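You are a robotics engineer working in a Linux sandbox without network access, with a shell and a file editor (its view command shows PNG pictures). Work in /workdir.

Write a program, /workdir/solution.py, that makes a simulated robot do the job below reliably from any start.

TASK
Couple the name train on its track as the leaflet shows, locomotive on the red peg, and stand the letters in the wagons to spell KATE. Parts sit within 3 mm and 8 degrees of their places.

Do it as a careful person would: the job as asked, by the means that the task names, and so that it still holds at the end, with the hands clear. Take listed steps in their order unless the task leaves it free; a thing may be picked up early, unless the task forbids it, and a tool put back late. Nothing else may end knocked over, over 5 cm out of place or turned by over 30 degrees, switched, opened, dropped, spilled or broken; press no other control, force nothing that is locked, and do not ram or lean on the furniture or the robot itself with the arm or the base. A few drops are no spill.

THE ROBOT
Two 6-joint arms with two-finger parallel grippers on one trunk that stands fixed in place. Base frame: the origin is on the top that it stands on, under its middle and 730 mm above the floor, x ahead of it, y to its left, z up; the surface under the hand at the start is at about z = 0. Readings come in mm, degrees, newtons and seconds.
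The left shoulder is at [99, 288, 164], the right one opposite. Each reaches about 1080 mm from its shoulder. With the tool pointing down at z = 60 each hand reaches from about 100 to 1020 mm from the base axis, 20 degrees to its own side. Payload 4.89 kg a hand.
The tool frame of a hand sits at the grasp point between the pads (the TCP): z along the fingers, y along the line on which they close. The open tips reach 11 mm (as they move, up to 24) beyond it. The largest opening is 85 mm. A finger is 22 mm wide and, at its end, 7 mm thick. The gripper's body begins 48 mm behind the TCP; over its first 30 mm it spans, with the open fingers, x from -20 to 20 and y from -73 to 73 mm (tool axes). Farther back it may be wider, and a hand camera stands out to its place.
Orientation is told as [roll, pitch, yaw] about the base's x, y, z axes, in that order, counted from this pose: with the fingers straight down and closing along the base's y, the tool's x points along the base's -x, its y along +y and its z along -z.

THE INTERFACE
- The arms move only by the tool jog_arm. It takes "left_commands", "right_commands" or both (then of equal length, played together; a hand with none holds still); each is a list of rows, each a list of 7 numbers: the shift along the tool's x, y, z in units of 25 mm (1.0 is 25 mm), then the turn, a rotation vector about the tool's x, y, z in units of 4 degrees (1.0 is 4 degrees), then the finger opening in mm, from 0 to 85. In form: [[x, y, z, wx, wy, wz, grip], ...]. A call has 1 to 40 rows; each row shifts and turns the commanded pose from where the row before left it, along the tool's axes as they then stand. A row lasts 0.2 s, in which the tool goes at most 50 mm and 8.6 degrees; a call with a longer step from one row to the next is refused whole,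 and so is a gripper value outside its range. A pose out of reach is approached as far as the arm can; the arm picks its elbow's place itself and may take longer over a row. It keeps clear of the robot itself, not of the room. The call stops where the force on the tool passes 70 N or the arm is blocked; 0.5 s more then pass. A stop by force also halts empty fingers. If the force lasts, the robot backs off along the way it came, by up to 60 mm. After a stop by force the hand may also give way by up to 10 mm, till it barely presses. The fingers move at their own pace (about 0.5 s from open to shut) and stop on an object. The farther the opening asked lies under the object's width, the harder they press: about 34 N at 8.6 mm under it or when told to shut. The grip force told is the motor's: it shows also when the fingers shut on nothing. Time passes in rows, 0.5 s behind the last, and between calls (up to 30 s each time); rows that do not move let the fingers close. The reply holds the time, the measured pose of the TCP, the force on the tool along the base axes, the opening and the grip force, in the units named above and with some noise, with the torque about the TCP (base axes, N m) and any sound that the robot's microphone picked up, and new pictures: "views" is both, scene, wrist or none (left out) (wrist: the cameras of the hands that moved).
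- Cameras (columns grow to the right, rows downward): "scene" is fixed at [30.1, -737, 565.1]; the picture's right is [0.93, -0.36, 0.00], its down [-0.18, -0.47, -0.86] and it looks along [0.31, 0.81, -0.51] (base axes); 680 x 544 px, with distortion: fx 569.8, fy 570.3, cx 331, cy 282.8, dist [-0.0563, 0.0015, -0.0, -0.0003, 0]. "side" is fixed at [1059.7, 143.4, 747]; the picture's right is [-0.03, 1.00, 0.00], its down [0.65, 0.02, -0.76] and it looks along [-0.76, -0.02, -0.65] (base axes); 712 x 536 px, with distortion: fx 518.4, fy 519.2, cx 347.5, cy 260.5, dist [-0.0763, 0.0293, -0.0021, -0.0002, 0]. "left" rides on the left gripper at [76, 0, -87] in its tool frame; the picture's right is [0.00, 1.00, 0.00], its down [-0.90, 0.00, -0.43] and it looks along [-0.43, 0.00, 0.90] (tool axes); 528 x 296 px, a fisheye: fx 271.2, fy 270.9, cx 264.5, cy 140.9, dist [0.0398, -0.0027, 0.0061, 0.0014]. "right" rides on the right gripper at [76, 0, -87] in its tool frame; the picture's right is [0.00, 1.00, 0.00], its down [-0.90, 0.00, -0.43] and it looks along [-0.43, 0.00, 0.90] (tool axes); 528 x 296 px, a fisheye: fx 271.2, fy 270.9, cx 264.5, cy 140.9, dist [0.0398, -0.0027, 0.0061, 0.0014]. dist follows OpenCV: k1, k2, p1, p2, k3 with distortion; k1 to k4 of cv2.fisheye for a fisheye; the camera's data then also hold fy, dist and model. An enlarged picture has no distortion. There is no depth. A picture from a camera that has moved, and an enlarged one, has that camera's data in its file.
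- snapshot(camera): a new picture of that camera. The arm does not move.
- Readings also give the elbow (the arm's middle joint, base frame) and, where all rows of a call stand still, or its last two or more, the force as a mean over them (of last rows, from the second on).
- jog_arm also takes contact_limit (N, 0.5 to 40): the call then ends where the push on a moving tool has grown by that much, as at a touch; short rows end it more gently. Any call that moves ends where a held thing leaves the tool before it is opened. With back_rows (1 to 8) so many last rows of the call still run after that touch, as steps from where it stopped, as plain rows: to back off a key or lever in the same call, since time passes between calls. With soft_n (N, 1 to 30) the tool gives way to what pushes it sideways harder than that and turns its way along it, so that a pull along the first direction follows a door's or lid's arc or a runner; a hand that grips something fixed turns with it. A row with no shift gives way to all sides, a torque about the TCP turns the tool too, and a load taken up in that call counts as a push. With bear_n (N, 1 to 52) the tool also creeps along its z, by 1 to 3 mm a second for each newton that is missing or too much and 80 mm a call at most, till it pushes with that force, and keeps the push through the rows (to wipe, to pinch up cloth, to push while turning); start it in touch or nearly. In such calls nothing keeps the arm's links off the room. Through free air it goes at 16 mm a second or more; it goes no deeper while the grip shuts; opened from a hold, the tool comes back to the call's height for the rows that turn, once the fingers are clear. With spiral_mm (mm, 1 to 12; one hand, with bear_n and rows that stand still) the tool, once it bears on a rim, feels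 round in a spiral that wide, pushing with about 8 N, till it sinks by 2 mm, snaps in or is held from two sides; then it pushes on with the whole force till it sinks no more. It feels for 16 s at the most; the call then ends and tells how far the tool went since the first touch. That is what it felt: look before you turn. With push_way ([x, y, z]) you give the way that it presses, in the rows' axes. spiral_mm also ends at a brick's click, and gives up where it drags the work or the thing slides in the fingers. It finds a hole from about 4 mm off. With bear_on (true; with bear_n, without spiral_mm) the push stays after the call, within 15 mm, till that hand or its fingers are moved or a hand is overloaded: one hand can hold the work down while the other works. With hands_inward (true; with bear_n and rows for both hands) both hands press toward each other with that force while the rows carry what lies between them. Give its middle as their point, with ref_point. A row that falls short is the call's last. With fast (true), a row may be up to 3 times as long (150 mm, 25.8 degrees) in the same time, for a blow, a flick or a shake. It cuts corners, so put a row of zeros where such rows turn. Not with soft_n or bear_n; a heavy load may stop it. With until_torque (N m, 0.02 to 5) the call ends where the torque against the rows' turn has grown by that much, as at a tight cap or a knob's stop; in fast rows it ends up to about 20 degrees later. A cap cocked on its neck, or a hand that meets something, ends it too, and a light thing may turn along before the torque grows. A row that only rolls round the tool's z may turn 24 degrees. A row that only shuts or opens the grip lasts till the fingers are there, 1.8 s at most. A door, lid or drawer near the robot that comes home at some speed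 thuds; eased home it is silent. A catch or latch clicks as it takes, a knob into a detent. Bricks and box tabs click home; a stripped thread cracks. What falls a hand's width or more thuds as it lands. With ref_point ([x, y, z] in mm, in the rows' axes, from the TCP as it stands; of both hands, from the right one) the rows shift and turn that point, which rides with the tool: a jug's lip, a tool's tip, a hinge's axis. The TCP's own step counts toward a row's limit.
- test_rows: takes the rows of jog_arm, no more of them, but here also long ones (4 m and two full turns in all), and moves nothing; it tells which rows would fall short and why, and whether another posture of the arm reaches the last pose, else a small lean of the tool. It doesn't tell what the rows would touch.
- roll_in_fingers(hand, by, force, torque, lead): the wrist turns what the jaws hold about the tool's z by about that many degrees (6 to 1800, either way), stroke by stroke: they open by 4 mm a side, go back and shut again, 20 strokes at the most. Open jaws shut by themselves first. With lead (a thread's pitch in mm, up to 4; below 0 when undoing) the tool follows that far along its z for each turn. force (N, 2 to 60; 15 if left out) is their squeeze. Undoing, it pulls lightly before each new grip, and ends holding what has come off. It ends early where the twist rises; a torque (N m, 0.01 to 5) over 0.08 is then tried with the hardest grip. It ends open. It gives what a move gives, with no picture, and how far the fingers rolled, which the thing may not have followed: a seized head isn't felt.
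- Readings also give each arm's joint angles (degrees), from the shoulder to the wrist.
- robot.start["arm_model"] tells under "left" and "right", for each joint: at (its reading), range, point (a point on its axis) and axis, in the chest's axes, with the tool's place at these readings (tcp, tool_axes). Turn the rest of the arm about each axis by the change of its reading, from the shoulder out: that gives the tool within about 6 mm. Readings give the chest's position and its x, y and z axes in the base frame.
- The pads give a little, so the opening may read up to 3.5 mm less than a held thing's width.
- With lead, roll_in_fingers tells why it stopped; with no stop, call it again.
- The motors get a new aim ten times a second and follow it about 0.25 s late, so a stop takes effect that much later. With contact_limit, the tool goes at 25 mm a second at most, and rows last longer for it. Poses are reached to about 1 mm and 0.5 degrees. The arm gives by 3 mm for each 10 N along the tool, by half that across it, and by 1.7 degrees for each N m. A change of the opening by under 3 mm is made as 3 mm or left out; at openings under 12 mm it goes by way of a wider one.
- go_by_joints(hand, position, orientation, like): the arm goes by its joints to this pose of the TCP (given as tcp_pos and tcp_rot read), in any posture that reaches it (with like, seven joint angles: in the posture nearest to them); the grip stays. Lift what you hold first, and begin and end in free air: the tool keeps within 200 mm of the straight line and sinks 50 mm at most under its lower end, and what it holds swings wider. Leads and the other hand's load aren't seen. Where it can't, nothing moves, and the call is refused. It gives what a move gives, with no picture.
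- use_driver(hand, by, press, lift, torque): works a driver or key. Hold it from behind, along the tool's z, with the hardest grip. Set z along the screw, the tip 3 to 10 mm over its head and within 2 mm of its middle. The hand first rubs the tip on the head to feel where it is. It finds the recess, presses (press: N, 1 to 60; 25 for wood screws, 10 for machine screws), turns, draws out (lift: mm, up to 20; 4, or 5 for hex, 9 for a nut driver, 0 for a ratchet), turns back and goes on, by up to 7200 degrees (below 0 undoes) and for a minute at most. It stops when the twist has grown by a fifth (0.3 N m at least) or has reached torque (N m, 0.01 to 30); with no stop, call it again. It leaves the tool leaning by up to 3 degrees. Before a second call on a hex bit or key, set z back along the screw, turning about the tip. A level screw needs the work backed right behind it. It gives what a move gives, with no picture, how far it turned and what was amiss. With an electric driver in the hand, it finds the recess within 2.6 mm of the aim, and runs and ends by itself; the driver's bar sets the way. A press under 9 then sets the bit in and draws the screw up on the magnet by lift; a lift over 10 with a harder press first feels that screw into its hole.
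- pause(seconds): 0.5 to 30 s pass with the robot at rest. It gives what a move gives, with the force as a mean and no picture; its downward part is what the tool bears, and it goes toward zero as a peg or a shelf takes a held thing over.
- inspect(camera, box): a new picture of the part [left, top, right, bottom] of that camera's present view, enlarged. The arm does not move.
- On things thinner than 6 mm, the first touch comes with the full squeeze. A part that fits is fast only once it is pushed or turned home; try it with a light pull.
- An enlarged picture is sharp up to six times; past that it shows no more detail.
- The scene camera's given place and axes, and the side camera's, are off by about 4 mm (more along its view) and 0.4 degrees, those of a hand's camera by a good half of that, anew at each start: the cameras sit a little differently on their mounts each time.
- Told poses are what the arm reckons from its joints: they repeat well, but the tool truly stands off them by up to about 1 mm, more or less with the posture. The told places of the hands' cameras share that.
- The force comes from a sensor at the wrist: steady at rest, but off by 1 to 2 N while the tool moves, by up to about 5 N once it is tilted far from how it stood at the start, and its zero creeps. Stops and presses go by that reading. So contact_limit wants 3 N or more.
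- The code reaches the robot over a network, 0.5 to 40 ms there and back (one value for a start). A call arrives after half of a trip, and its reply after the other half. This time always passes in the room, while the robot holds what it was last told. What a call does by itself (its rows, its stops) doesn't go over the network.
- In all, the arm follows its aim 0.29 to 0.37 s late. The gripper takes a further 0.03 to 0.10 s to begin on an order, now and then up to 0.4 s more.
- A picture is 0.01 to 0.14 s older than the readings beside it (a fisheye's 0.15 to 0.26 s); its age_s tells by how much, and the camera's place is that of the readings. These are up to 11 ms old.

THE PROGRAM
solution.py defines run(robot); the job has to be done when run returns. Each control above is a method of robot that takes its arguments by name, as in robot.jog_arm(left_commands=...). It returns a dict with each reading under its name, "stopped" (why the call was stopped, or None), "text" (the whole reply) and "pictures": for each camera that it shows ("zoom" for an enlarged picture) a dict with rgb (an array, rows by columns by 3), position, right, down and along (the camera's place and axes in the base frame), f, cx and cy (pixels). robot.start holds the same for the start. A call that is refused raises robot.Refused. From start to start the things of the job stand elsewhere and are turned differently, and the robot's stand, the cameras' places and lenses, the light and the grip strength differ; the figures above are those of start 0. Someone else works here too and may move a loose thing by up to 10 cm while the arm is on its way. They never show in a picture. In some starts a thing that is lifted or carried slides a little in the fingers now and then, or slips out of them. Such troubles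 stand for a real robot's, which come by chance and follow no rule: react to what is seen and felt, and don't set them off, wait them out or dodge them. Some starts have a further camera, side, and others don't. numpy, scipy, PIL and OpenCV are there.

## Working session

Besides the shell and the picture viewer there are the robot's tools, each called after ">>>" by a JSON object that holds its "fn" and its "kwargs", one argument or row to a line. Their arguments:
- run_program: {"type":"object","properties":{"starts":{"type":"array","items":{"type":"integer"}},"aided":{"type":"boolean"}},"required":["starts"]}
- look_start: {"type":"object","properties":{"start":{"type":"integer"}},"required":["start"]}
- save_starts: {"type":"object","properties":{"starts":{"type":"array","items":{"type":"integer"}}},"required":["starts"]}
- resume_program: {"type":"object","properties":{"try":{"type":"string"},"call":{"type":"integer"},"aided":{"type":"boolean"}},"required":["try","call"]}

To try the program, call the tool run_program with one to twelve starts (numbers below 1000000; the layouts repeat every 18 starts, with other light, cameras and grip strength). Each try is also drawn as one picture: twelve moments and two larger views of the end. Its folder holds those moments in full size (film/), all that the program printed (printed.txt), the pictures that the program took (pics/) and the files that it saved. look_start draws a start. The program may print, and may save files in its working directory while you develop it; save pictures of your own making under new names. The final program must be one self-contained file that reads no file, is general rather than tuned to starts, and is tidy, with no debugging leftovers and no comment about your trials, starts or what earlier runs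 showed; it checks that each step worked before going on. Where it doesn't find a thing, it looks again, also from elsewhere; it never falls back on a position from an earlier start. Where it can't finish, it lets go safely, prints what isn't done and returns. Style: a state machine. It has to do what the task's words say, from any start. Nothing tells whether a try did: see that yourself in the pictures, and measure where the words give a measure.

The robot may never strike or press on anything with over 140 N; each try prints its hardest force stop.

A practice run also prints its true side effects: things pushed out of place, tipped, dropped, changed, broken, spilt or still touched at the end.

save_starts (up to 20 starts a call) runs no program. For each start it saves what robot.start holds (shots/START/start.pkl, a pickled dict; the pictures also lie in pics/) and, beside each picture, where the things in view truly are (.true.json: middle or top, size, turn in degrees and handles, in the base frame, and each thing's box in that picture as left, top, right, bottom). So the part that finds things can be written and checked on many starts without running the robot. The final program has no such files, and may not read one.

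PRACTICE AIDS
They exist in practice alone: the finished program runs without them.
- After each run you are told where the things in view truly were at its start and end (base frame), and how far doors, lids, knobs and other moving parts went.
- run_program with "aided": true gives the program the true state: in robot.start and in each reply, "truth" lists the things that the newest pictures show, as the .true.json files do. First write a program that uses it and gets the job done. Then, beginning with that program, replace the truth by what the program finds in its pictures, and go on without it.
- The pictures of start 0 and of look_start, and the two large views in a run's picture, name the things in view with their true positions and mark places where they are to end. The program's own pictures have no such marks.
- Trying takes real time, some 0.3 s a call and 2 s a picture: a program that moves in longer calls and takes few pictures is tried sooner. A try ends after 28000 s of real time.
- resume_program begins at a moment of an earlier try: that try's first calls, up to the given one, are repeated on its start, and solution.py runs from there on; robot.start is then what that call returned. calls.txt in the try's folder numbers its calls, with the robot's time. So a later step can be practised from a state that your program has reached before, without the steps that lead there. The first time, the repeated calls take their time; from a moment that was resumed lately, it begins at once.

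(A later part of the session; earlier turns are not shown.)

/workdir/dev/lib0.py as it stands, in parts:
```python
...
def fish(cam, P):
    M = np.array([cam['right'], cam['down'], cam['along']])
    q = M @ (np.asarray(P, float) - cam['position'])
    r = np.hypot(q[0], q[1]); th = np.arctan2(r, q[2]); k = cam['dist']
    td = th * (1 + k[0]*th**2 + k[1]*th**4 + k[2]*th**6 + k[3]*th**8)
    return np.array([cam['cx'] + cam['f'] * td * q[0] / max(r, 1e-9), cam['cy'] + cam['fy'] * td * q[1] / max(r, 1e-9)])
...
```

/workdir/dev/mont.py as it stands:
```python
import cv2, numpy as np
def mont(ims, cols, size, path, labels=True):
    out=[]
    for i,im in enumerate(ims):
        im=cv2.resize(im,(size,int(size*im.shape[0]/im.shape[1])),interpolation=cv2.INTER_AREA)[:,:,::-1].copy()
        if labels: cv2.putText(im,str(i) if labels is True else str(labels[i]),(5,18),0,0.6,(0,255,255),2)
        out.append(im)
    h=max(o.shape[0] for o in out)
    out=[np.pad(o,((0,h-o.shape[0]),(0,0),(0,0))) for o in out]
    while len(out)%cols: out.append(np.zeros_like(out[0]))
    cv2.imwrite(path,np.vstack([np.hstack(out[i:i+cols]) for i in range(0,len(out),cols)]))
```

View /workdir/dev/a.png

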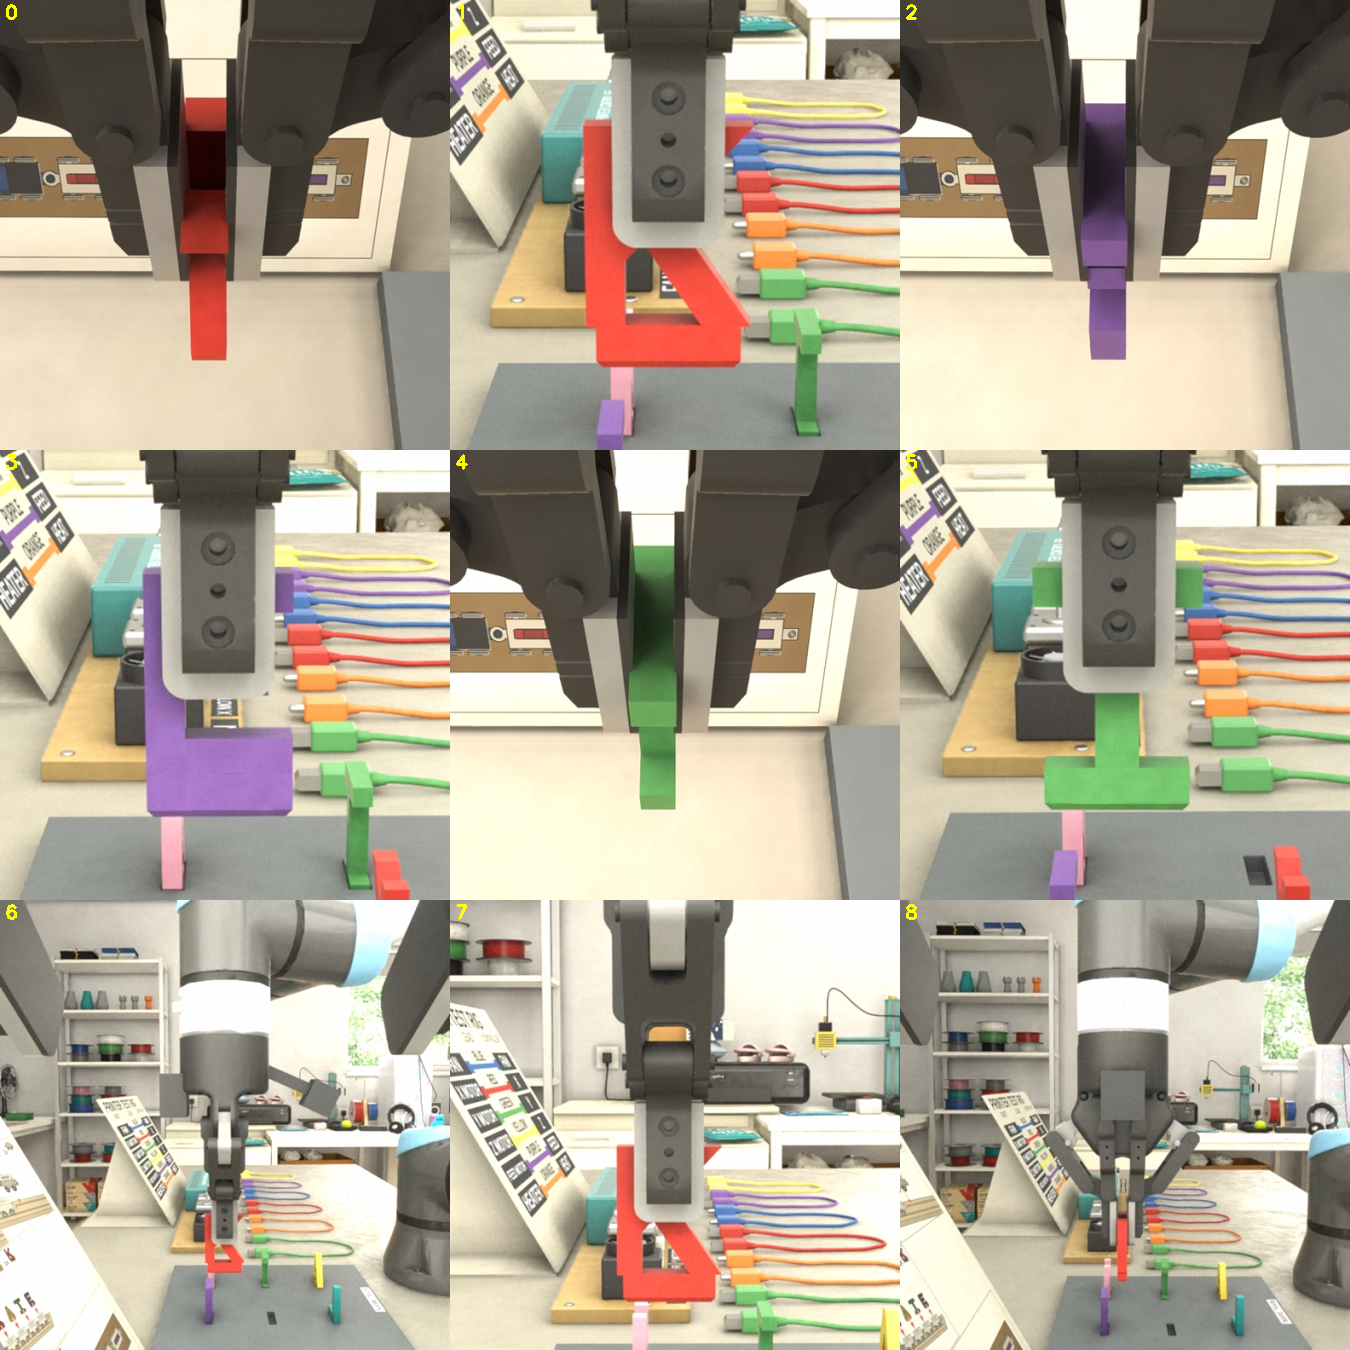

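```bash
cd /workdir && cat > dev/meas.py <<'EOF'
import numpy as np, cv2, pickle, sys
from scipy.spatial import ConvexHull
from scipy.spatial.transform import Rotation as Rot
from scipy.ndimage import map_coordinates
sys.path.insert(0,'dev')
from mont import mont
def box(x0,x1,y0,y1,z0,z1): return np.array([[x,y,z] for x in (x0,x1) for y in (y0,y1) for z in (z0,z1)],float)
def lathe(axis,c,prof,n=24):
    a=np.arange(n)*2*np.pi/n
    pts=np.array([[r*np.cos(t),r*np.sin(t),h] for h,r in prof for t in a])
    return np.roll(pts,axis-2,axis=1)+c
def plate(poly,h): return np.array([[x,y,z] for x,z in poly for y in(-h,h)],float)
def tf(v):
    T=np.eye(4); T[:3,:3]=Rot.from_rotvec(v[3:],degrees=True).as_matrix(); T[:3,3]=v[:3]; return T
def ap(T,P): return P@T[:3,:3].T+T[:3,3]
class M:
    def __init__(s,solids,step=1.0):
        s.hulls=[];E=[];off=0;s.own=[]
        for si,sol in enumerate(solids):
            hs=[]
            for k,pts in enumerate(sol):
                h=ConvexHull(pts); eq=h.equations
                hs.append(np.unique(eq.round(6),axis=0))
                for f,nb in enumerate(h.neighbors):
                    for j,g in enumerate(nb):
                        c=eq[f,:3]@eq[g,:3]
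                        if g>f and c<0.9999:
                            a,b=np.delete(h.simplices[f],j); L=np.linalg.norm(pts[a]-pts[b]); n=max(1,int(L/step))
                            for u in (np.arange(n)+.5)/n: E.append([a+off,b+off,u,c<0.8,k>0,*eq[f,:3],*eq[g,:3],si])
                off+=len(pts)
            s.hulls.append(hs)
        E=np.array(E); s.E=E; P,T=s.points(solids)
        u=np.cross(T,E[:,5:8]); u/=np.linalg.norm(u,axis=1)[:,None]; v=np.cross(T,u)
        a=(np.arange(24)+.5)*np.pi/12
        share=np.mean([s.inside(P+0.2*(np.cos(t)*u+np.sin(t)*v)) for t in a],axis=0)
        keep=(share<0.95)&(share>0.05)&np.where(E[:,3]>0,np.abs(share-.5)>0.07,share<0.6)
        s.E=E[keep]
    def inside(s,P):
        out=np.zeros(len(P),bool)
        for hs in s.hulls:
            i=[(P@h[:,:3].T+h[:,3]).max(1)<0 for h in hs]
            out|=i[0]&~np.any(i[1:],axis=0) if len(i)>1 else i[0]
        return out
    def points(s,solids):
        V=np.vstack([p for sol in solids for p in sol]); a=V[s.E[:,0].astype(int)]; b=V[s.E[:,1].astype(int)]
        T=b-a; return a+s.E[:,2:3]*T, T/np.linalg.norm(T,axis=1)[:,None]
    def visible(s,P,eye):
        D=eye-P; D/=np.linalg.norm(D,axis=1)[:,None]
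        fa=(s.E[:,5:8]*D).sum(1)>0; fb=(s.E[:,8:11]*D).sum(1)>0
        ok=(s.E[:,3]>0)|((fa!=fb)&(s.E[:,4]==0))
        def span(h,grow):
            sd=P@h[:,:3].T+h[:,3]-grow; k=D@h[:,:3].T; k[np.abs(k)<1e-9]=1e-9; t=-sd/k
            return np.maximum(np.where(k<0,t,-1e9).max(1),0),np.where(k>0,t,1e9).min(1)
        for hs in s.hulls:
            a,b=span(hs[0],-0.08); hit=b>a
            for c in hs[1:]:
                ca,cb=span(c,0.08); hit&=~((ca<=a)&(cb>=b))
            ok&=~hit
        return ok
def camT(pic):
    T=np.eye(4); T[:3,:3]=Rot.from_matrix(np.array([pic['right'],pic['down'],pic['along']]).T).as_matrix(); T[:3,3]=pic['position']; return T
def proj(pic,Q): return Q[:,:2]/Q[:,2:]*pic['f']+[pic['cx'],pic['cy']]
def search(img,uv,n,rng):
    s=np.arange(-rng-1,rng+2)
    X=(uv[:,:1]+n[:,:1]*s).astype(np.float32); Y=(uv[:,1:]+n[:,1:]*s).astype(np.float32)
    pr=cv2.remap(img,X,Y,cv2.INTER_LINEAR,borderMode=cv2.BORDER_REPLICATE)
    g=np.linalg.norm(pr[:,2:]-pr[:,:-2],axis=2)
    pk=np.zeros_like(g,bool); pk[:,1:-1]=(g[:,1:-1]>=g[:,2:])&(g[:,1:-1]>g[:,:-2])
    sc=np.minimum(g,25)**.5*pk*np.exp(-.5*(s[1:-1]/(rng*.6))**2); k=sc.argmax(1).clip(1,g.shape[1]-2); i=np.arange(len(k))
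    a,b,c=g[i,k-1],g[i,k],g[i,k+1]
    return s[1:-1][k]+.5*(a-c)/np.minimum(a-2*b+c,-1e-6),np.where(sc.max(1)>0,b,0)
def fit(fn,par,free,pics,pose,he,ranges,step=1.0,jit=None,fit_he=True,sj=(0.3,0.05),log=True):
    imgs=[cv2.GaussianBlur(p['rgb'].astype(np.float32),(0,0),0.8) for p in pics]
    if jit is None: jit=np.zeros((len(pics),6))
    for rng,shape in ranges:
        fr=free if shape else []
        m=M(fn(par),step); P,T=m.points(fn(par))
        dP=[(m.points(fn({**par,k:par[k]+.01}))[0]-P)/.01 for k in fr]
        N=12+len(fr)+6*len(pics); H=np.zeros((N,N)); G=np.zeros(N); allr=[]
        for vi,(pic,img) in enumerate(zip(pics,imgs)):
            def X(dp=np.zeros(6),dh=np.zeros(6),dj=np.zeros(6)): return np.linalg.inv(camT(pic)@tf(he+dh)@tf(jit[vi]+dj))@pose@tf(dp)
            X0=X(); vis=m.visible(P,np.linalg.inv(X0)[:3,3]); uv=proj(pic,ap(X0,P))
            vis&=(uv>3).all(1)&(uv<524).all(1)&(ap(X0,P)[:,2]>20)
            if 'mask' in pic: vis&=pic['mask'](P)
            if vis.sum()<5: continue
            p=P[vis]; uv=uv[vis]; t=proj(pic,ap(X0,p+T[vis]*.1))-uv; n=t[:,::-1]*[1,-1]; n/=np.linalg.norm(n,axis=1)[:,None]
            d,g=search(img,uv,n,rng); w=np.clip((g-3)/10,0,1)/(1+(d/(rng*.25))**2)
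            J=np.zeros((len(p),N)); f=lambda Xn,q:((proj(pic,ap(Xn,q))-uv)*n).sum(1)/.01
            for k in range(6):
                e=np.eye(6)[k]*.01
                J[:,k]=f(X(dp=e),p); J[:,6+k]=f(X(dh=e),p)*fit_he; J[:,12+len(fr)+6*vi+k]=f(X(dj=e),p)
            for k in range(len(fr)): J[:,12+k]=f(X0,p+dP[k][vis]*.01)
            H+=J.T@(J*w[:,None]); G+=J.T@(w*d); allr+=list(np.abs(d[g>5]))
        pr=np.r_[[1e-2]*6,[1/9]*3,[1/.09]*3,[2.0]*len(fr),np.tile([1/sj[0]**2]*3+[1/sj[1]**2]*3,len(pics))]*4
        x0=np.r_[np.zeros(6),he*fit_he,np.zeros(len(fr)),jit.ravel()]
        x=np.linalg.solve(H+np.diag(pr),G-pr*x0)
        pose=pose@tf(x[:6]); he=he+x[6:12]; par={**par,**{k:par[k]+x[12+i] for i,k in enumerate(fr)}}; jit=jit+x[12+len(fr):].reshape(-1,6)
    if log:
        print('med',np.median(allr).round(2),'he',he.round(2),'jit',jit.std(0).round(3))
        print('pose',pose[:3,3].round(2),Rot.from_matrix(pose[:3,:3]).as_euler('xyz',degrees=True).round(2))
        print({k:round(float(v),2) for k,v in par.items()})
    return par,pose,he,jit
def draw(fn,par,pics,pose,he,jit,step=1.0,k=2):
    m=M(fn(par),step); P,T=m.points(fn(par)); out=[]
    for vi,pic in enumerate(pics):
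        X0=np.linalg.inv(camT(pic)@tf(he)@tf(jit[vi]))@pose
        uv=proj(pic,ap(X0,P[m.visible(P,np.linalg.inv(X0)[:3,3])&(ap(X0,P)[:,2]>20)]))
        im=cv2.resize(pic['rgb'],None,fx=k,fy=k,interpolation=cv2.INTER_CUBIC)
        for u in uv: cv2.circle(im,tuple(((u+.5)*k*16-8).astype(int)),20,(255,0,255),-1,cv2.LINE_AA,4)
        out.append(im[::-1,::-1])
    return out
def wheel(x,y,r,t,hub,zc=None):
    sg=np.sign(y); c=[x,y,r if zc is None else zc]
    return [[lathe(1,c,[(-t,r-t*1.0),(-t*.707,r-t*.293),(0,r),(t*.707,r-t*.293),(t,r-t*1.0)],20)],[lathe(1,c,[(0,hub),(sg*(t+.15),hub)],16)]]
def couplings(p):
    return [[lathe(2,[p['rx'],0,0],[(p['rz0'],p['ro']),(p['rz1'],p['ro'])]),lathe(2,[p['rx'],0,0],[(p['rz0']-.001,p['ri']),(p['rz1']+.001,p['ri'])])],
     [box(p['l']-1,p['tx'],-p['ty'],p['ty'],p['tz0'],p['tz1'])],
     [lathe(2,[p['px'],0,0],[(p['tz1'],p['pr']),(p['pz1'],p['pr']),(p['pz2'],p['pr2'])])]]
def wagon(p):
    s=[[box(-p['l'],p['l'],-p['w'],p['w'],p['z0'],30),box(-p['sl'],p['sl'],-p['sw'],p['sw'],p['sz'],30.001)]]+couplings(p)
    for x in(-1,1):
        for y in(-1,1): s+=wheel(x*p['wx'],y*p['wy'],p['wr'],p['wt'],p['hub'],p['wz'])
    return s
EOF
cat > dev/m_wagon.py <<'EOF'
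from meas import *
o=pickle.load(open('runs/004_start15/out.pkl','rb'))
pics=[v['pic'] for v in o['wagon']]
par=dict(l=23,w=13.5,z0=6,sl=15.5,sw=4.5,sz=22,rx=-30,rz0=11,rz1=15,ro=7,ri=3.7,tx=37,ty=6,tz0=6,tz1=10,px=31,pr=3,pz1=18,pz2=20,pr2=1.5,wx=14,wy=16.3,wr=9,wz=9,wt=2.1,hub=3)
pose=tf(np.array([423,338,12,0,0,-71.]))
par,pose,he,jit=fit(wagon,par,list(par),pics,pose,np.zeros(6),[(24,0)]*6+[(14,0)]*3+[(14,1)]*8+[(8,1)]*6+[(4,1)]*5)
pickle.dump((par,pose,he,jit),open('dev/wagon_fit.pkl','wb'))
ims=draw(wagon,par,pics,pose,he,jit)
mont([ims[i] for i in (0,2,3,4,9,10)],3,600,'dev/a.png')
EOF
time PYTHONPATH=dev python3 dev/m_wagon.py
```

```text
Traceback (most recent call last):
  File "/workdir/dev/m_wagon.py", line 1, in <module>
    from meas import *
  File "/workdir/dev/meas.py", line 1, in <module>
    import numpy as np, cv2, pickle, sys
ModuleNotFoundError: No module named 'cv2'

real	0m0.314s
user	0m0.238s
sys	0m0.041s
```

View /workdir/dev/a.png

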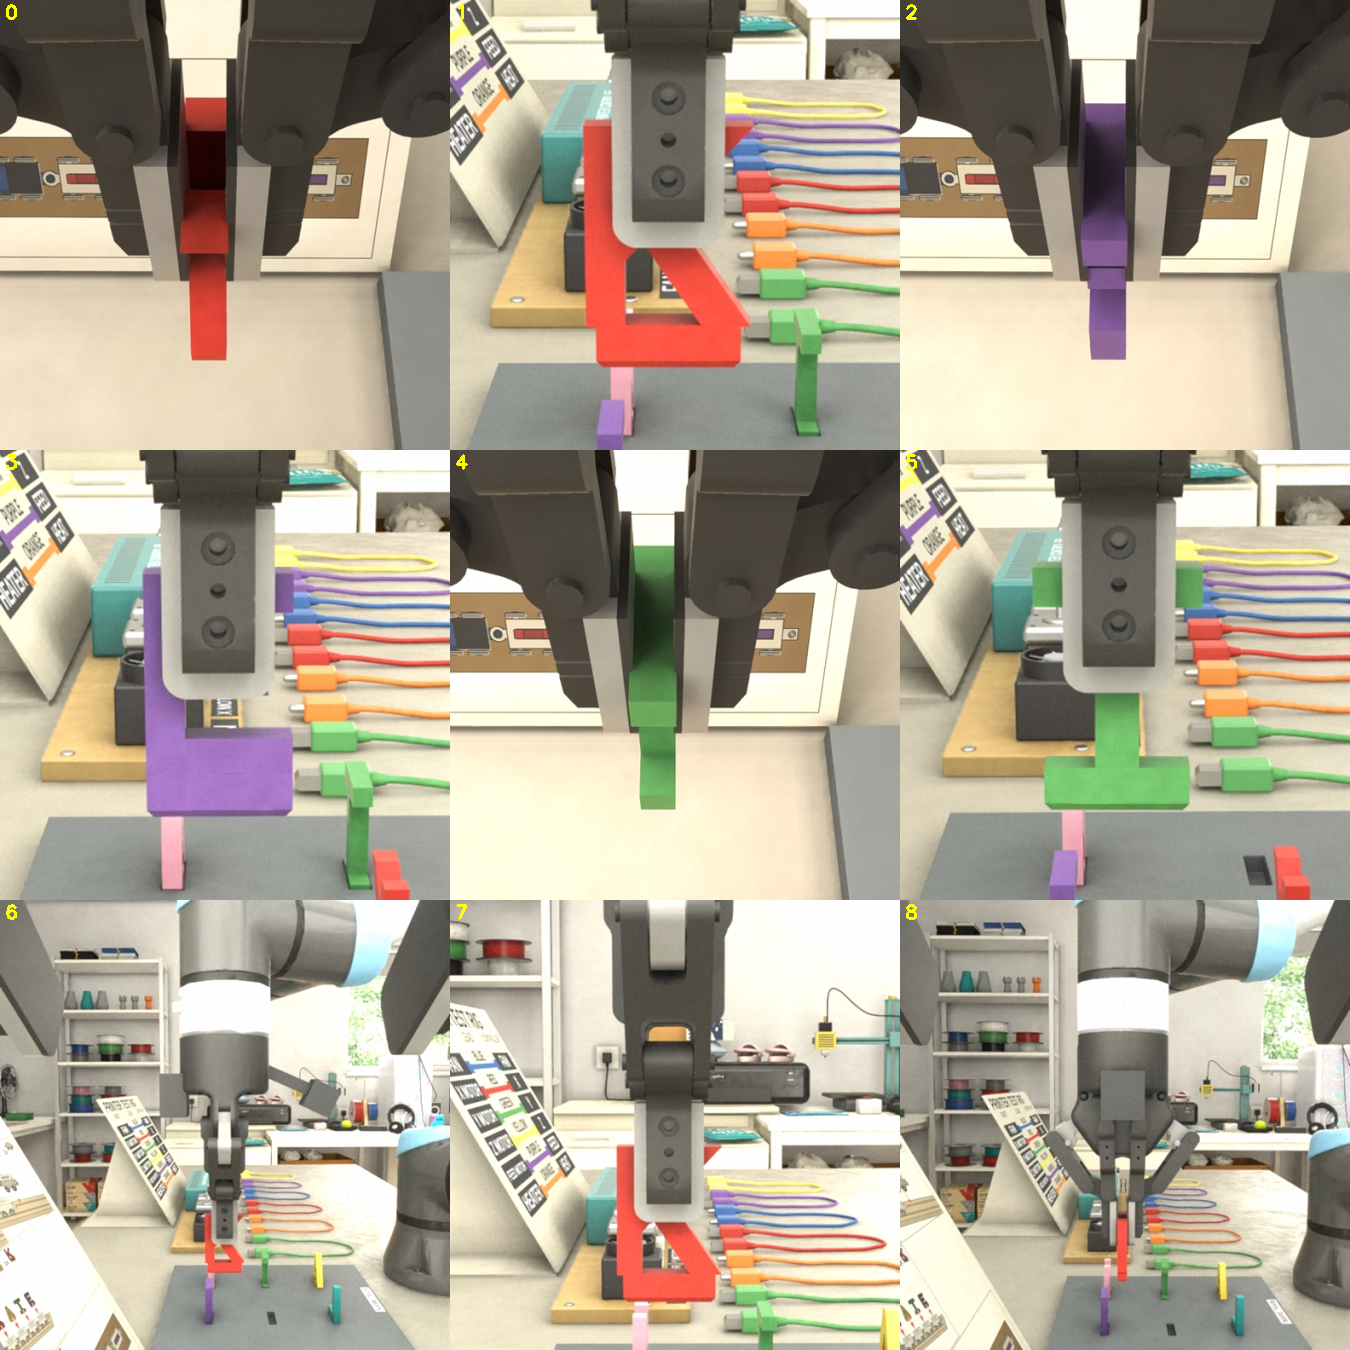

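```bash
cd /workdir && time python3 dev/m_wagon.py
```

```text
med 0.3 he [-0.48  0.69 -1.19  0.04 -0.01  0.13] jit [0.081 0.112 0.091 0.009 0.008 0.006]
pose [424.06 336.39  11.93] [ 3.000e-02 -0.000e+00 -7.133e+01]
{'l': 22.72, 'w': 12.86, 'z0': 8.6, 'sl': 15.24, 'sw': 4.28, 'sz': 21.04, 'rx': -30.69, 'rz0': 12.97, 'rz1': 16.96, 'ro': 6.83, 'ri': 3.51, 'tx': 35.49, 'ty': 4.91, 'tz0': 8.73, 'tz1': 8.8, 'px': 30.68, 'pr': 2.99, 'pz1': 20.85, 'pz2': 19.48, 'pr2': 1.76, 'wx': 13.88, 'wy': 16.3, 'wr': 8.8, 'wz': 9.29, 'wt': 2.73, 'hub': 2.68}
real	0m25.302s
user	0m43.293s
sys	0m2.846s
```

View /workdir/dev/a.png

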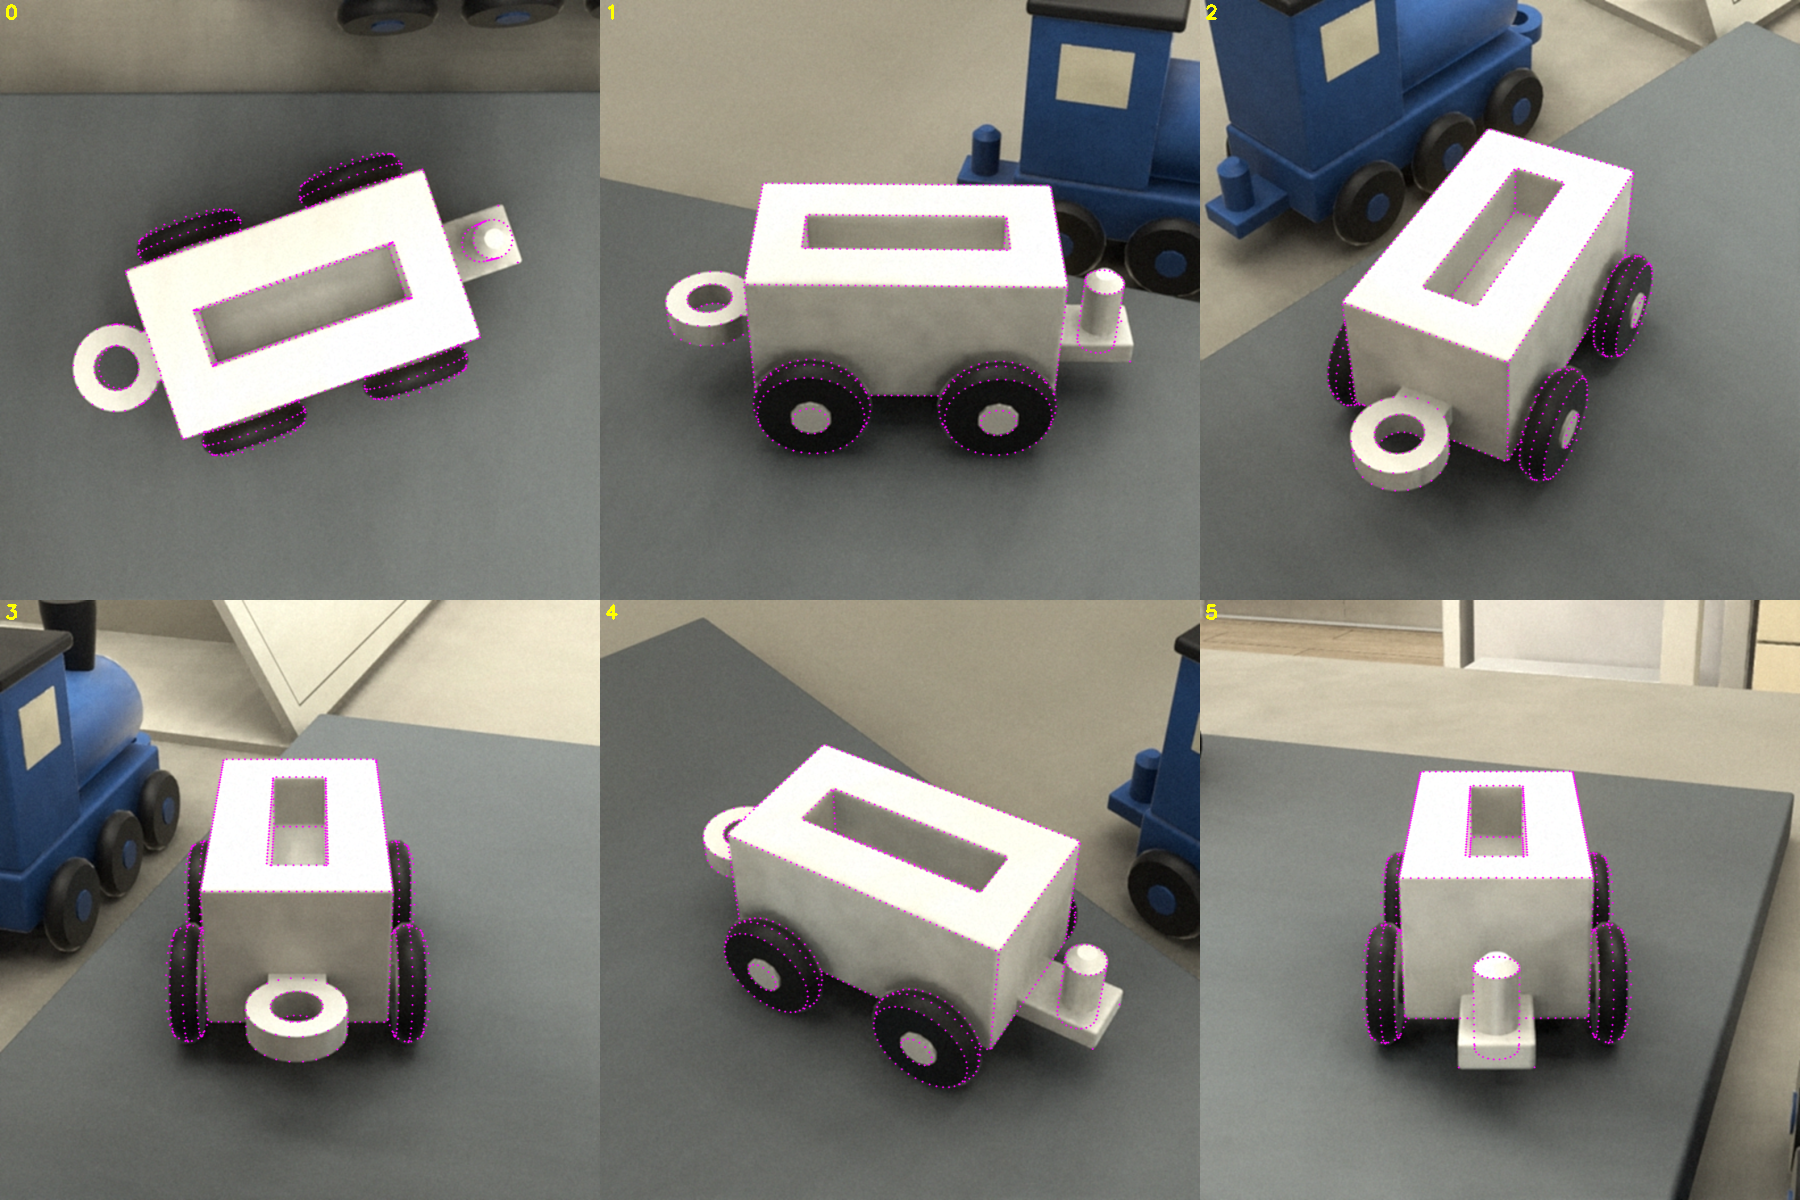

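```bash
cd /workdir && python3 - <<'EOF'
import re
s=open('dev/meas.py').read()
s=s.replace("[(-t,r-t*1.0),(-t*.707,r-t*.293),(0,r),(t*.707,r-t*.293),(t,r-t*1.0)],20)","[(-t,r-2.2),(-t*.5,r-.3),(t*.5,r-.3),(t,r-2.2)],20)").replace("c<0.8,k>0","c<0.7,k>0")
open('dev/meas.py','w').write(s)
EOF
cat > dev/m_wagon.py <<'EOF'
from meas import *
o=pickle.load(open('runs/004_start15/out.pkl','rb'))
pics=[v['pic'] for v in o['wagon']]
par,pose,he,jit=pickle.load(open('dev/wagon_fit.pkl','rb'))
par.update(tz0=8.6,tz1=12.6,pz1=20.8,pz2=22.6,pr2=1.5,wt=2.3,wr=9.3,wz=9,hub=3)
par,pose,he,jit=fit(wagon,par,list(par),pics,pose,he,[(6,1)]*5+[(4,1)]*5,jit=jit)
pickle.dump((par,pose,he,jit),open('dev/wagon_fit.pkl','wb'))
wims=draw(wagon,par,pics,pose,he,jit)
o=pickle.load(open('runs/003_start1/out.pkl','rb'))
def loco(p):
    s=[[box(-p['l'],p['l'],-p['w'],p['w'],p['z0'],p['z1'])],
       [box(p['c0'],p['c1'],-p['cw'],p['cw'],p['z1']-1,p['r0'])],
       [box(p['f0'],p['f1'],-p['fw'],p['fw'],p['r0'],57)],
       [lathe(0,[0,0,p['bz']],[(p['b0'],p['br0']),(p['b1'],p['br']),(p['c0']+1,p['br'])])],
       [lathe(2,[p['hx'],0,0],[(p['bz']+8,p['h0']),(p['hz'],p['h1'])])],
       [box(p['n0'],p['n1'],-p['cw']-.25,p['cw']+.25,p['nz0'],p['nz1'])]]+couplings(p)
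    for x in(-1,0,1):
        for y in(-1,1): s+=wheel(x*p['wx'],y*p['wy'],p['wr'],p['wt'],p['hub'],p['wz'])
    return s
lp=dict(par); [lp.pop(k) for k in('sl','sw','sz')]
lp.update(l=32.7,w=13,z0=8.6,z1=18,c0=7,c1=31.5,cw=12.5,r0=54,f0=5,f1=33,fw=14,bz=29,b0=-31,b1=-29,br=11.5,br0=9.5,hx=-20.5,h0=4,h1=5.5,hz=53,n0=12.5,n1=26,nz0=38,nz1=49,rx=-40.7,tx=45.5,px=40.7,wx=21.5)
lp0=dict(lp)
pics=[v['pic'] for v in o['loco']]
pose=tf(np.array([436,221,12,0,0,-149.]))
lp,pose,he,jit=fit(loco,lp,list(lp),pics,pose,np.zeros(6),[(20,0)]*5+[(10,0)]*3+[(10,1)]*8+[(6,1)]*5+[(4,1)]*4,step=1.3)
pickle.dump((lp,pose,he,jit),open('dev/loco_fit.pkl','wb'))
ims=draw(loco,lp,pics,pose,he,jit)
def track(p):
    return [[box(-180,180,-p['w'],p['w'],0,p['h']),*[box(p['g0'],p['g1'],s*p['y0'],s*p['y1'],p['gz'],p['h']+.001) for s in(-1,1)]],
      [box(p['b0'],p['b1'],-p['bw'],p['bw'],p['h']-1,p['bz'])],
      [lathe(2,[p['px'],0,0],[(p['bz'],p['pr']),(p['pz1'],p['pr']),(p['pz2'],p['pr2'])])]]
tp=dict(w=35,h=13,g0=-157.5,g1=174,y0=13.5,y1=19.5,gz=10,b0=-176,b1=-160,bw=8,bz=23,px=-165.5,pr=3,pz1=31,pz2=33,pr2=1.5)
pics=[v['pic'] for v in o['peg']+o['track'][:3]+o['track'][4:7]]
pose=tf(np.array([395,-65,0,0,0,-92.]))
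tp,pose,he,jit=fit(track,tp,list(tp),pics,pose,np.zeros(6),[(20,0)]*5+[(10,0)]*3+[(10,1)]*6+[(6,1)]*5+[(4,1)]*4,step=1.3)
pickle.dump((tp,pose,he,jit),open('dev/track_fit.pkl','wb'))
tims=draw(track,tp,pics,pose,he,jit)
mont([wims[9],ims[4],ims[6],ims[9],tims[3],tims[12]],3,560,'dev/a.png')
EOF
time python3 dev/m_wagon.py
```

```text
med 0.29 he [-0.38  0.47 -4.22 -0.02 -0.05  0.15] jit [0.083 0.104 0.075 0.013 0.009 0.005]
pose [424.05 336.37  12.11] [ 2.000e-02  0.000e+00 -7.136e+01]
{'l': 23.12, 'w': 13.09, 'z0': 8.24, 'sl': 15.51, 'sw': 4.35, 'sz': 20.89, 'rx': -31.23, 'rz0': 12.67, 'rz1': 16.73, 'ro': 6.95, 'ri': 3.57, 'tx': 36.26, 'ty': 5.03, 'tz0': 8.34, 'tz1': 11.87, 'px': 31.23, 'pr': 2.99, 'pz1': 20.85, 'pz2': 22.26, 'pr2': 1.6, 'wx': 14.08, 'wy': 16.57, 'wr': 9.23, 'wz': 8.89, 'wt': 2.3, 'hub': 3.19}
med 0.53 he [-0.02  1.56 -0.65 -0.43 -0.12 -0.06] jit [0.193 0.258 0.129 0.031 0.019 0.014]
pose [435.27 221.45  12.01] [   0.16    0.18 -148.61]
{'l': 33.11, 'w': 13.09, 'z0': 8.41, 'rx': -41.26, 'rz0': 16.51, 'rz1': 16.52, 'ro': 6.95, 'ri': 3.56, 'tx': 46.33, 'ty': 5.05, 'tz0': 11.75, 'tz1': 11.78, 'px': 41.33, 'pr': 3.01, 'pz1': 20.61, 'pz2': 22.16, 'pr2': 1.53, 'wx': 22.14, 'wy': 16.03, 'wr': 9.23, 'wz': 8.95, 'wt': 2.82, 'hub': 3.18, 'z1': 19.34, 'c0': 7.35, 'c1': 31.94, 'cw': 12.86, 'r0': 54.74, 'f0': 5.08, 'f1': 32.97, 'fw': 13.94, 'bz': 29.99, 'b0': -32.36, 'b1': -29.32, 'br': 11.64, 'br0': 9.04, 'hx': -21.3, 'h0': 3.95, 'h1': 6.11, 'hz': 56.18, 'n0': 12.93, 'n1': 26.3, 'nz0': 37.96, 'nz1': 49.44}
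med 0.25 he [-0.65 -0.9  -1.83  0.21  0.11 -0.11] jit [0.099 0.104 0.168 0.017 0.009 0.015]
pose [395.02 -65.27  -0.  ] [  0.11  -0.   -91.59]
{'w': 35.01, 'h': 13.66, 'g0': -158.11, 'g1': 174.12, 'y0': 13.37, 'y1': 19.73, 'gz': 10.57, 'b0': -175.85, 'b1': -160.18, 'bw': 7.84, 'bz': 22.65, 'px': -165.05, 'pr': 2.97, 'pz1': 31.52, 'pz2': 33.0, 'pr2': 1.52}
real	0m57.881s
user	1m38.855s
sys	0m4.415s
```

View /workdir/dev/a.png

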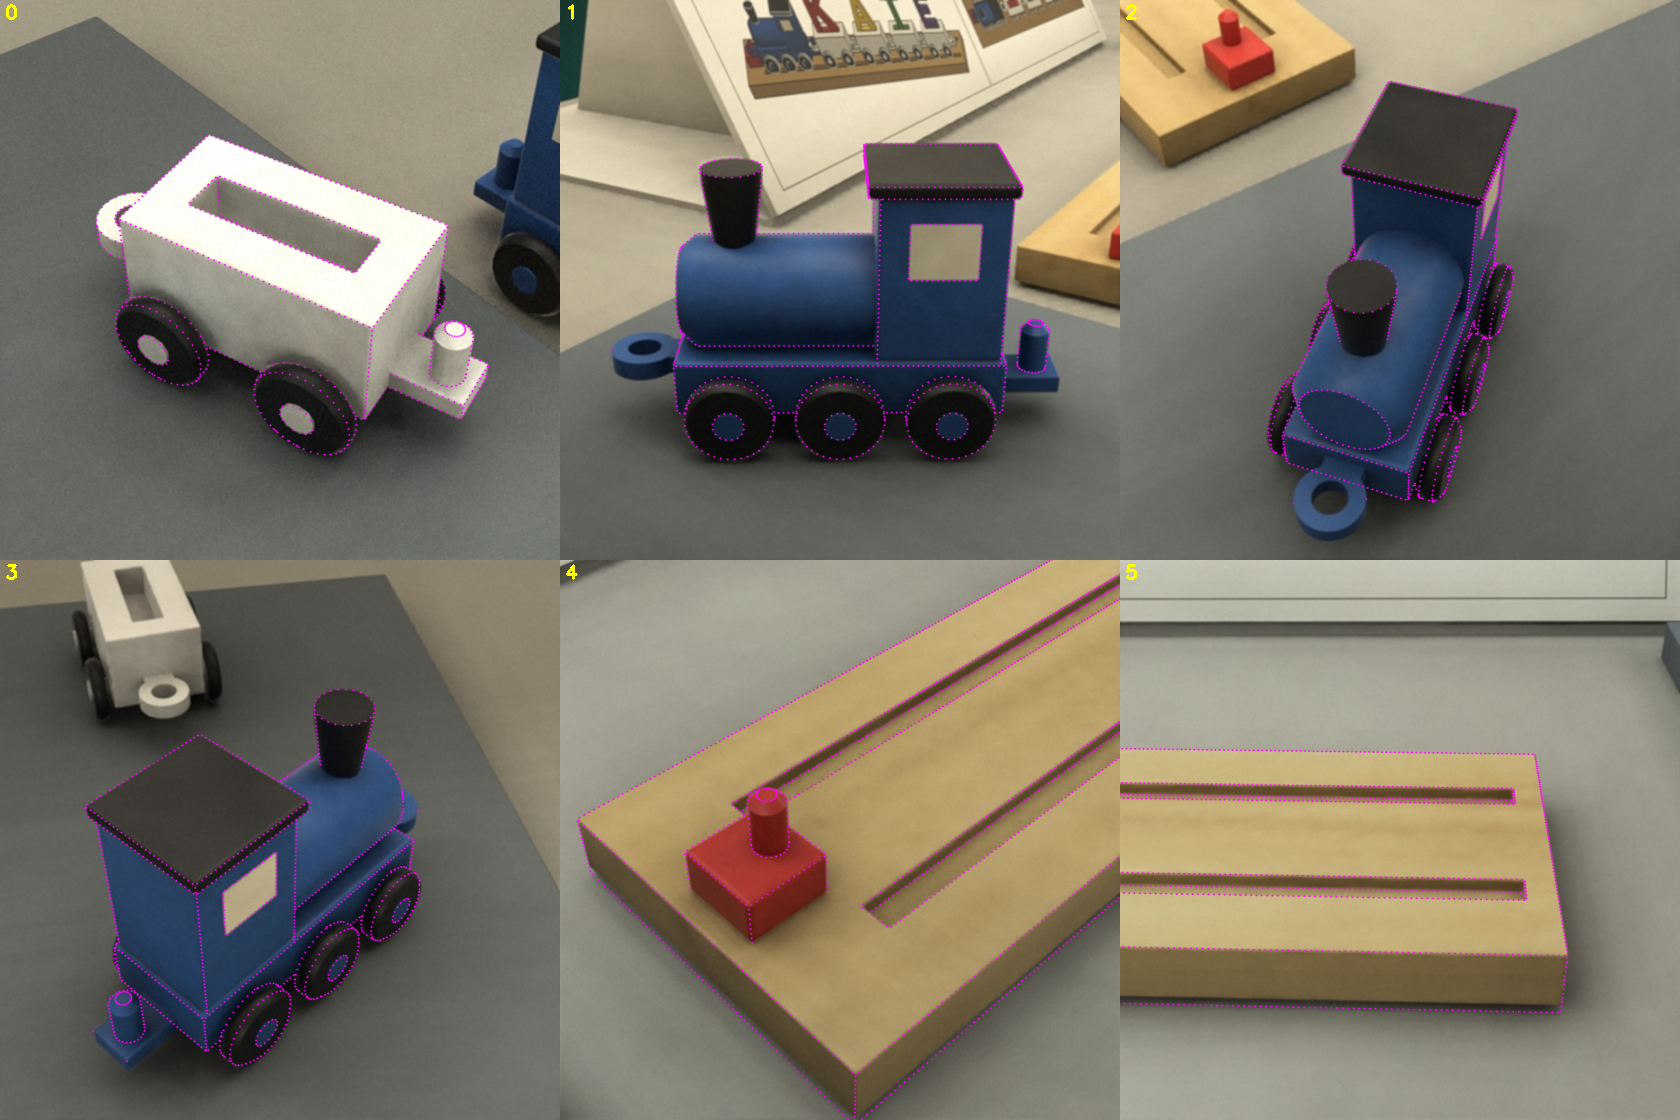

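```bash
cd /workdir && cat > dev/m_let.py <<'EOF'
from meas import *
o=pickle.load(open('runs/003_start1/out.pkl','rb'))
def foot(p): return [np.vstack([box(-15,15,-4,4,1,p['fz']),box(-14,14,-3,3,0,1)])]
def pl(*poly): return [plate(poly,4)]
def rect(a,b,c,d): return [box(a,b,-4,4,c,d)]
def K(p): return [foot(p),rect(-17,p['s'],p['fz'],51),pl((p['a'],p['fz']),(17,p['fz']),(p['b'],p['bz']),(p['b']-17+p['a'],p['bz'])),pl((p['c'],51),(p['e'],51),(p['d'],p['dz']),(p['d']-p['e']+p['c'],p['dz']))]
def E(p): return [foot(p),rect(-15,p['s'],9,51),rect(-15,15,9,p['a']),rect(-15,15,p['b'],51),rect(-15,p['m'],p['m0'],p['m1'])]
def T(p): return [foot(p),rect(-p['s'],p['s'],8,50),rect(-17,17,p['b'],51)]
def A(p): return [foot(p),pl((-17,p['fz']),(-p['a'],p['fz']),(p['t'],51),(-p['t'],51)),pl((17,p['fz']),(p['a'],p['fz']),(-p['t'],51),(p['t'],51)),rect(-8,8,p['b0'],p['b1'])]
ims=[]
he=pickle.load(open('dev/track_fit.pkl','rb'))[2]
for fn,par,idx,c in ((K,dict(fz=9,s=-8,a=6,b=-3,bz=33,c=6,e=17,d=-8,dz=25),(1,2),(375,-365)),(E,dict(fz=9,s=-6,a=18,b=42,m=10,m0=26,m1=34),(3,4,5),(450,-365)),(T,dict(fz=9,s=4.5,b=42),(7,8),(375,-465)),(A,dict(fz=9,a=8,t=4.5,b0=15,b1=23),(10,11),(300,-465))):
    pics=[dict(o['letters'][i]['pic'],mask=lambda P:P[:,2]>8.6) for i in idx]
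    pose=tf(np.array([*c,4,0,0,-90.]))
    fr=[k for k in par if k not in('bz','dz')]
    par,pose,_,jit=fit(fn,par,fr,pics,pose,he,[(14,0)]*4+[(14,1)]*8+[(6,1)]*5+[(4,1)]*4,fit_he=False,step=.7)
    ims+=[draw(fn,par,pics,pose,he,jit,.7)[0][100:950,100:950]]
o=pickle.load(open('runs/004_start15/out.pkl','rb'))
mont(ims,4,420,'dev/a.png')
EOF
time python3 dev/m_let.py
```

```text
med 0.19 he [-0.65 -0.9  -1.83  0.21  0.11 -0.11] jit [0.039 0.066 0.129 0.001 0.001 0.002]
pose [ 374.49 -365.4     4.38] [-3.000e-02 -1.000e-02 -8.995e+01]
{'fz': 8.84, 's': -8.94, 'a': 7.11, 'b': 0.76, 'bz': 33.0, 'c': 7.03, 'e': 17.1, 'd': -7.19, 'dz': 25.0}
med 0.17 he [-0.65 -0.9  -1.83  0.21  0.11 -0.11] jit [0.028 0.054 0.123 0.01  0.011 0.006]
pose [ 449.61 -365.22    4.06] [-1.000e-01 -5.000e-02 -8.989e+01]
{'fz': 9.0, 's': -6.89, 'a': 16.86, 'b': 43.12, 'm': 10.02, 'm0': 26.04, 'm1': 33.92}
med 0.22 he [-0.65 -0.9  -1.83  0.21  0.11 -0.11] jit [0.024 0.047 0.043 0.001 0.006 0.004]
pose [ 374.48 -465.22    4.17] [-1.000e-01  1.000e-02 -8.997e+01]
{'fz': 9.25, 's': 4.52, 'b': 43.1}
med 0.16 he [-0.65 -0.9  -1.83  0.21  0.11 -0.11] jit [0.072 0.001 0.1   0.002 0.003 0.009]
pose [ 299.24 -465.32    4.61] [-2.000e-02  1.000e-02 -8.993e+01]
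{'fz': 8.77, 'a': 8.45, 't': 4.04, 'b0': 17.18, 'b1': 24.33}
real	0m4.394s
user	0m4.257s
sys	0m0.150s
```

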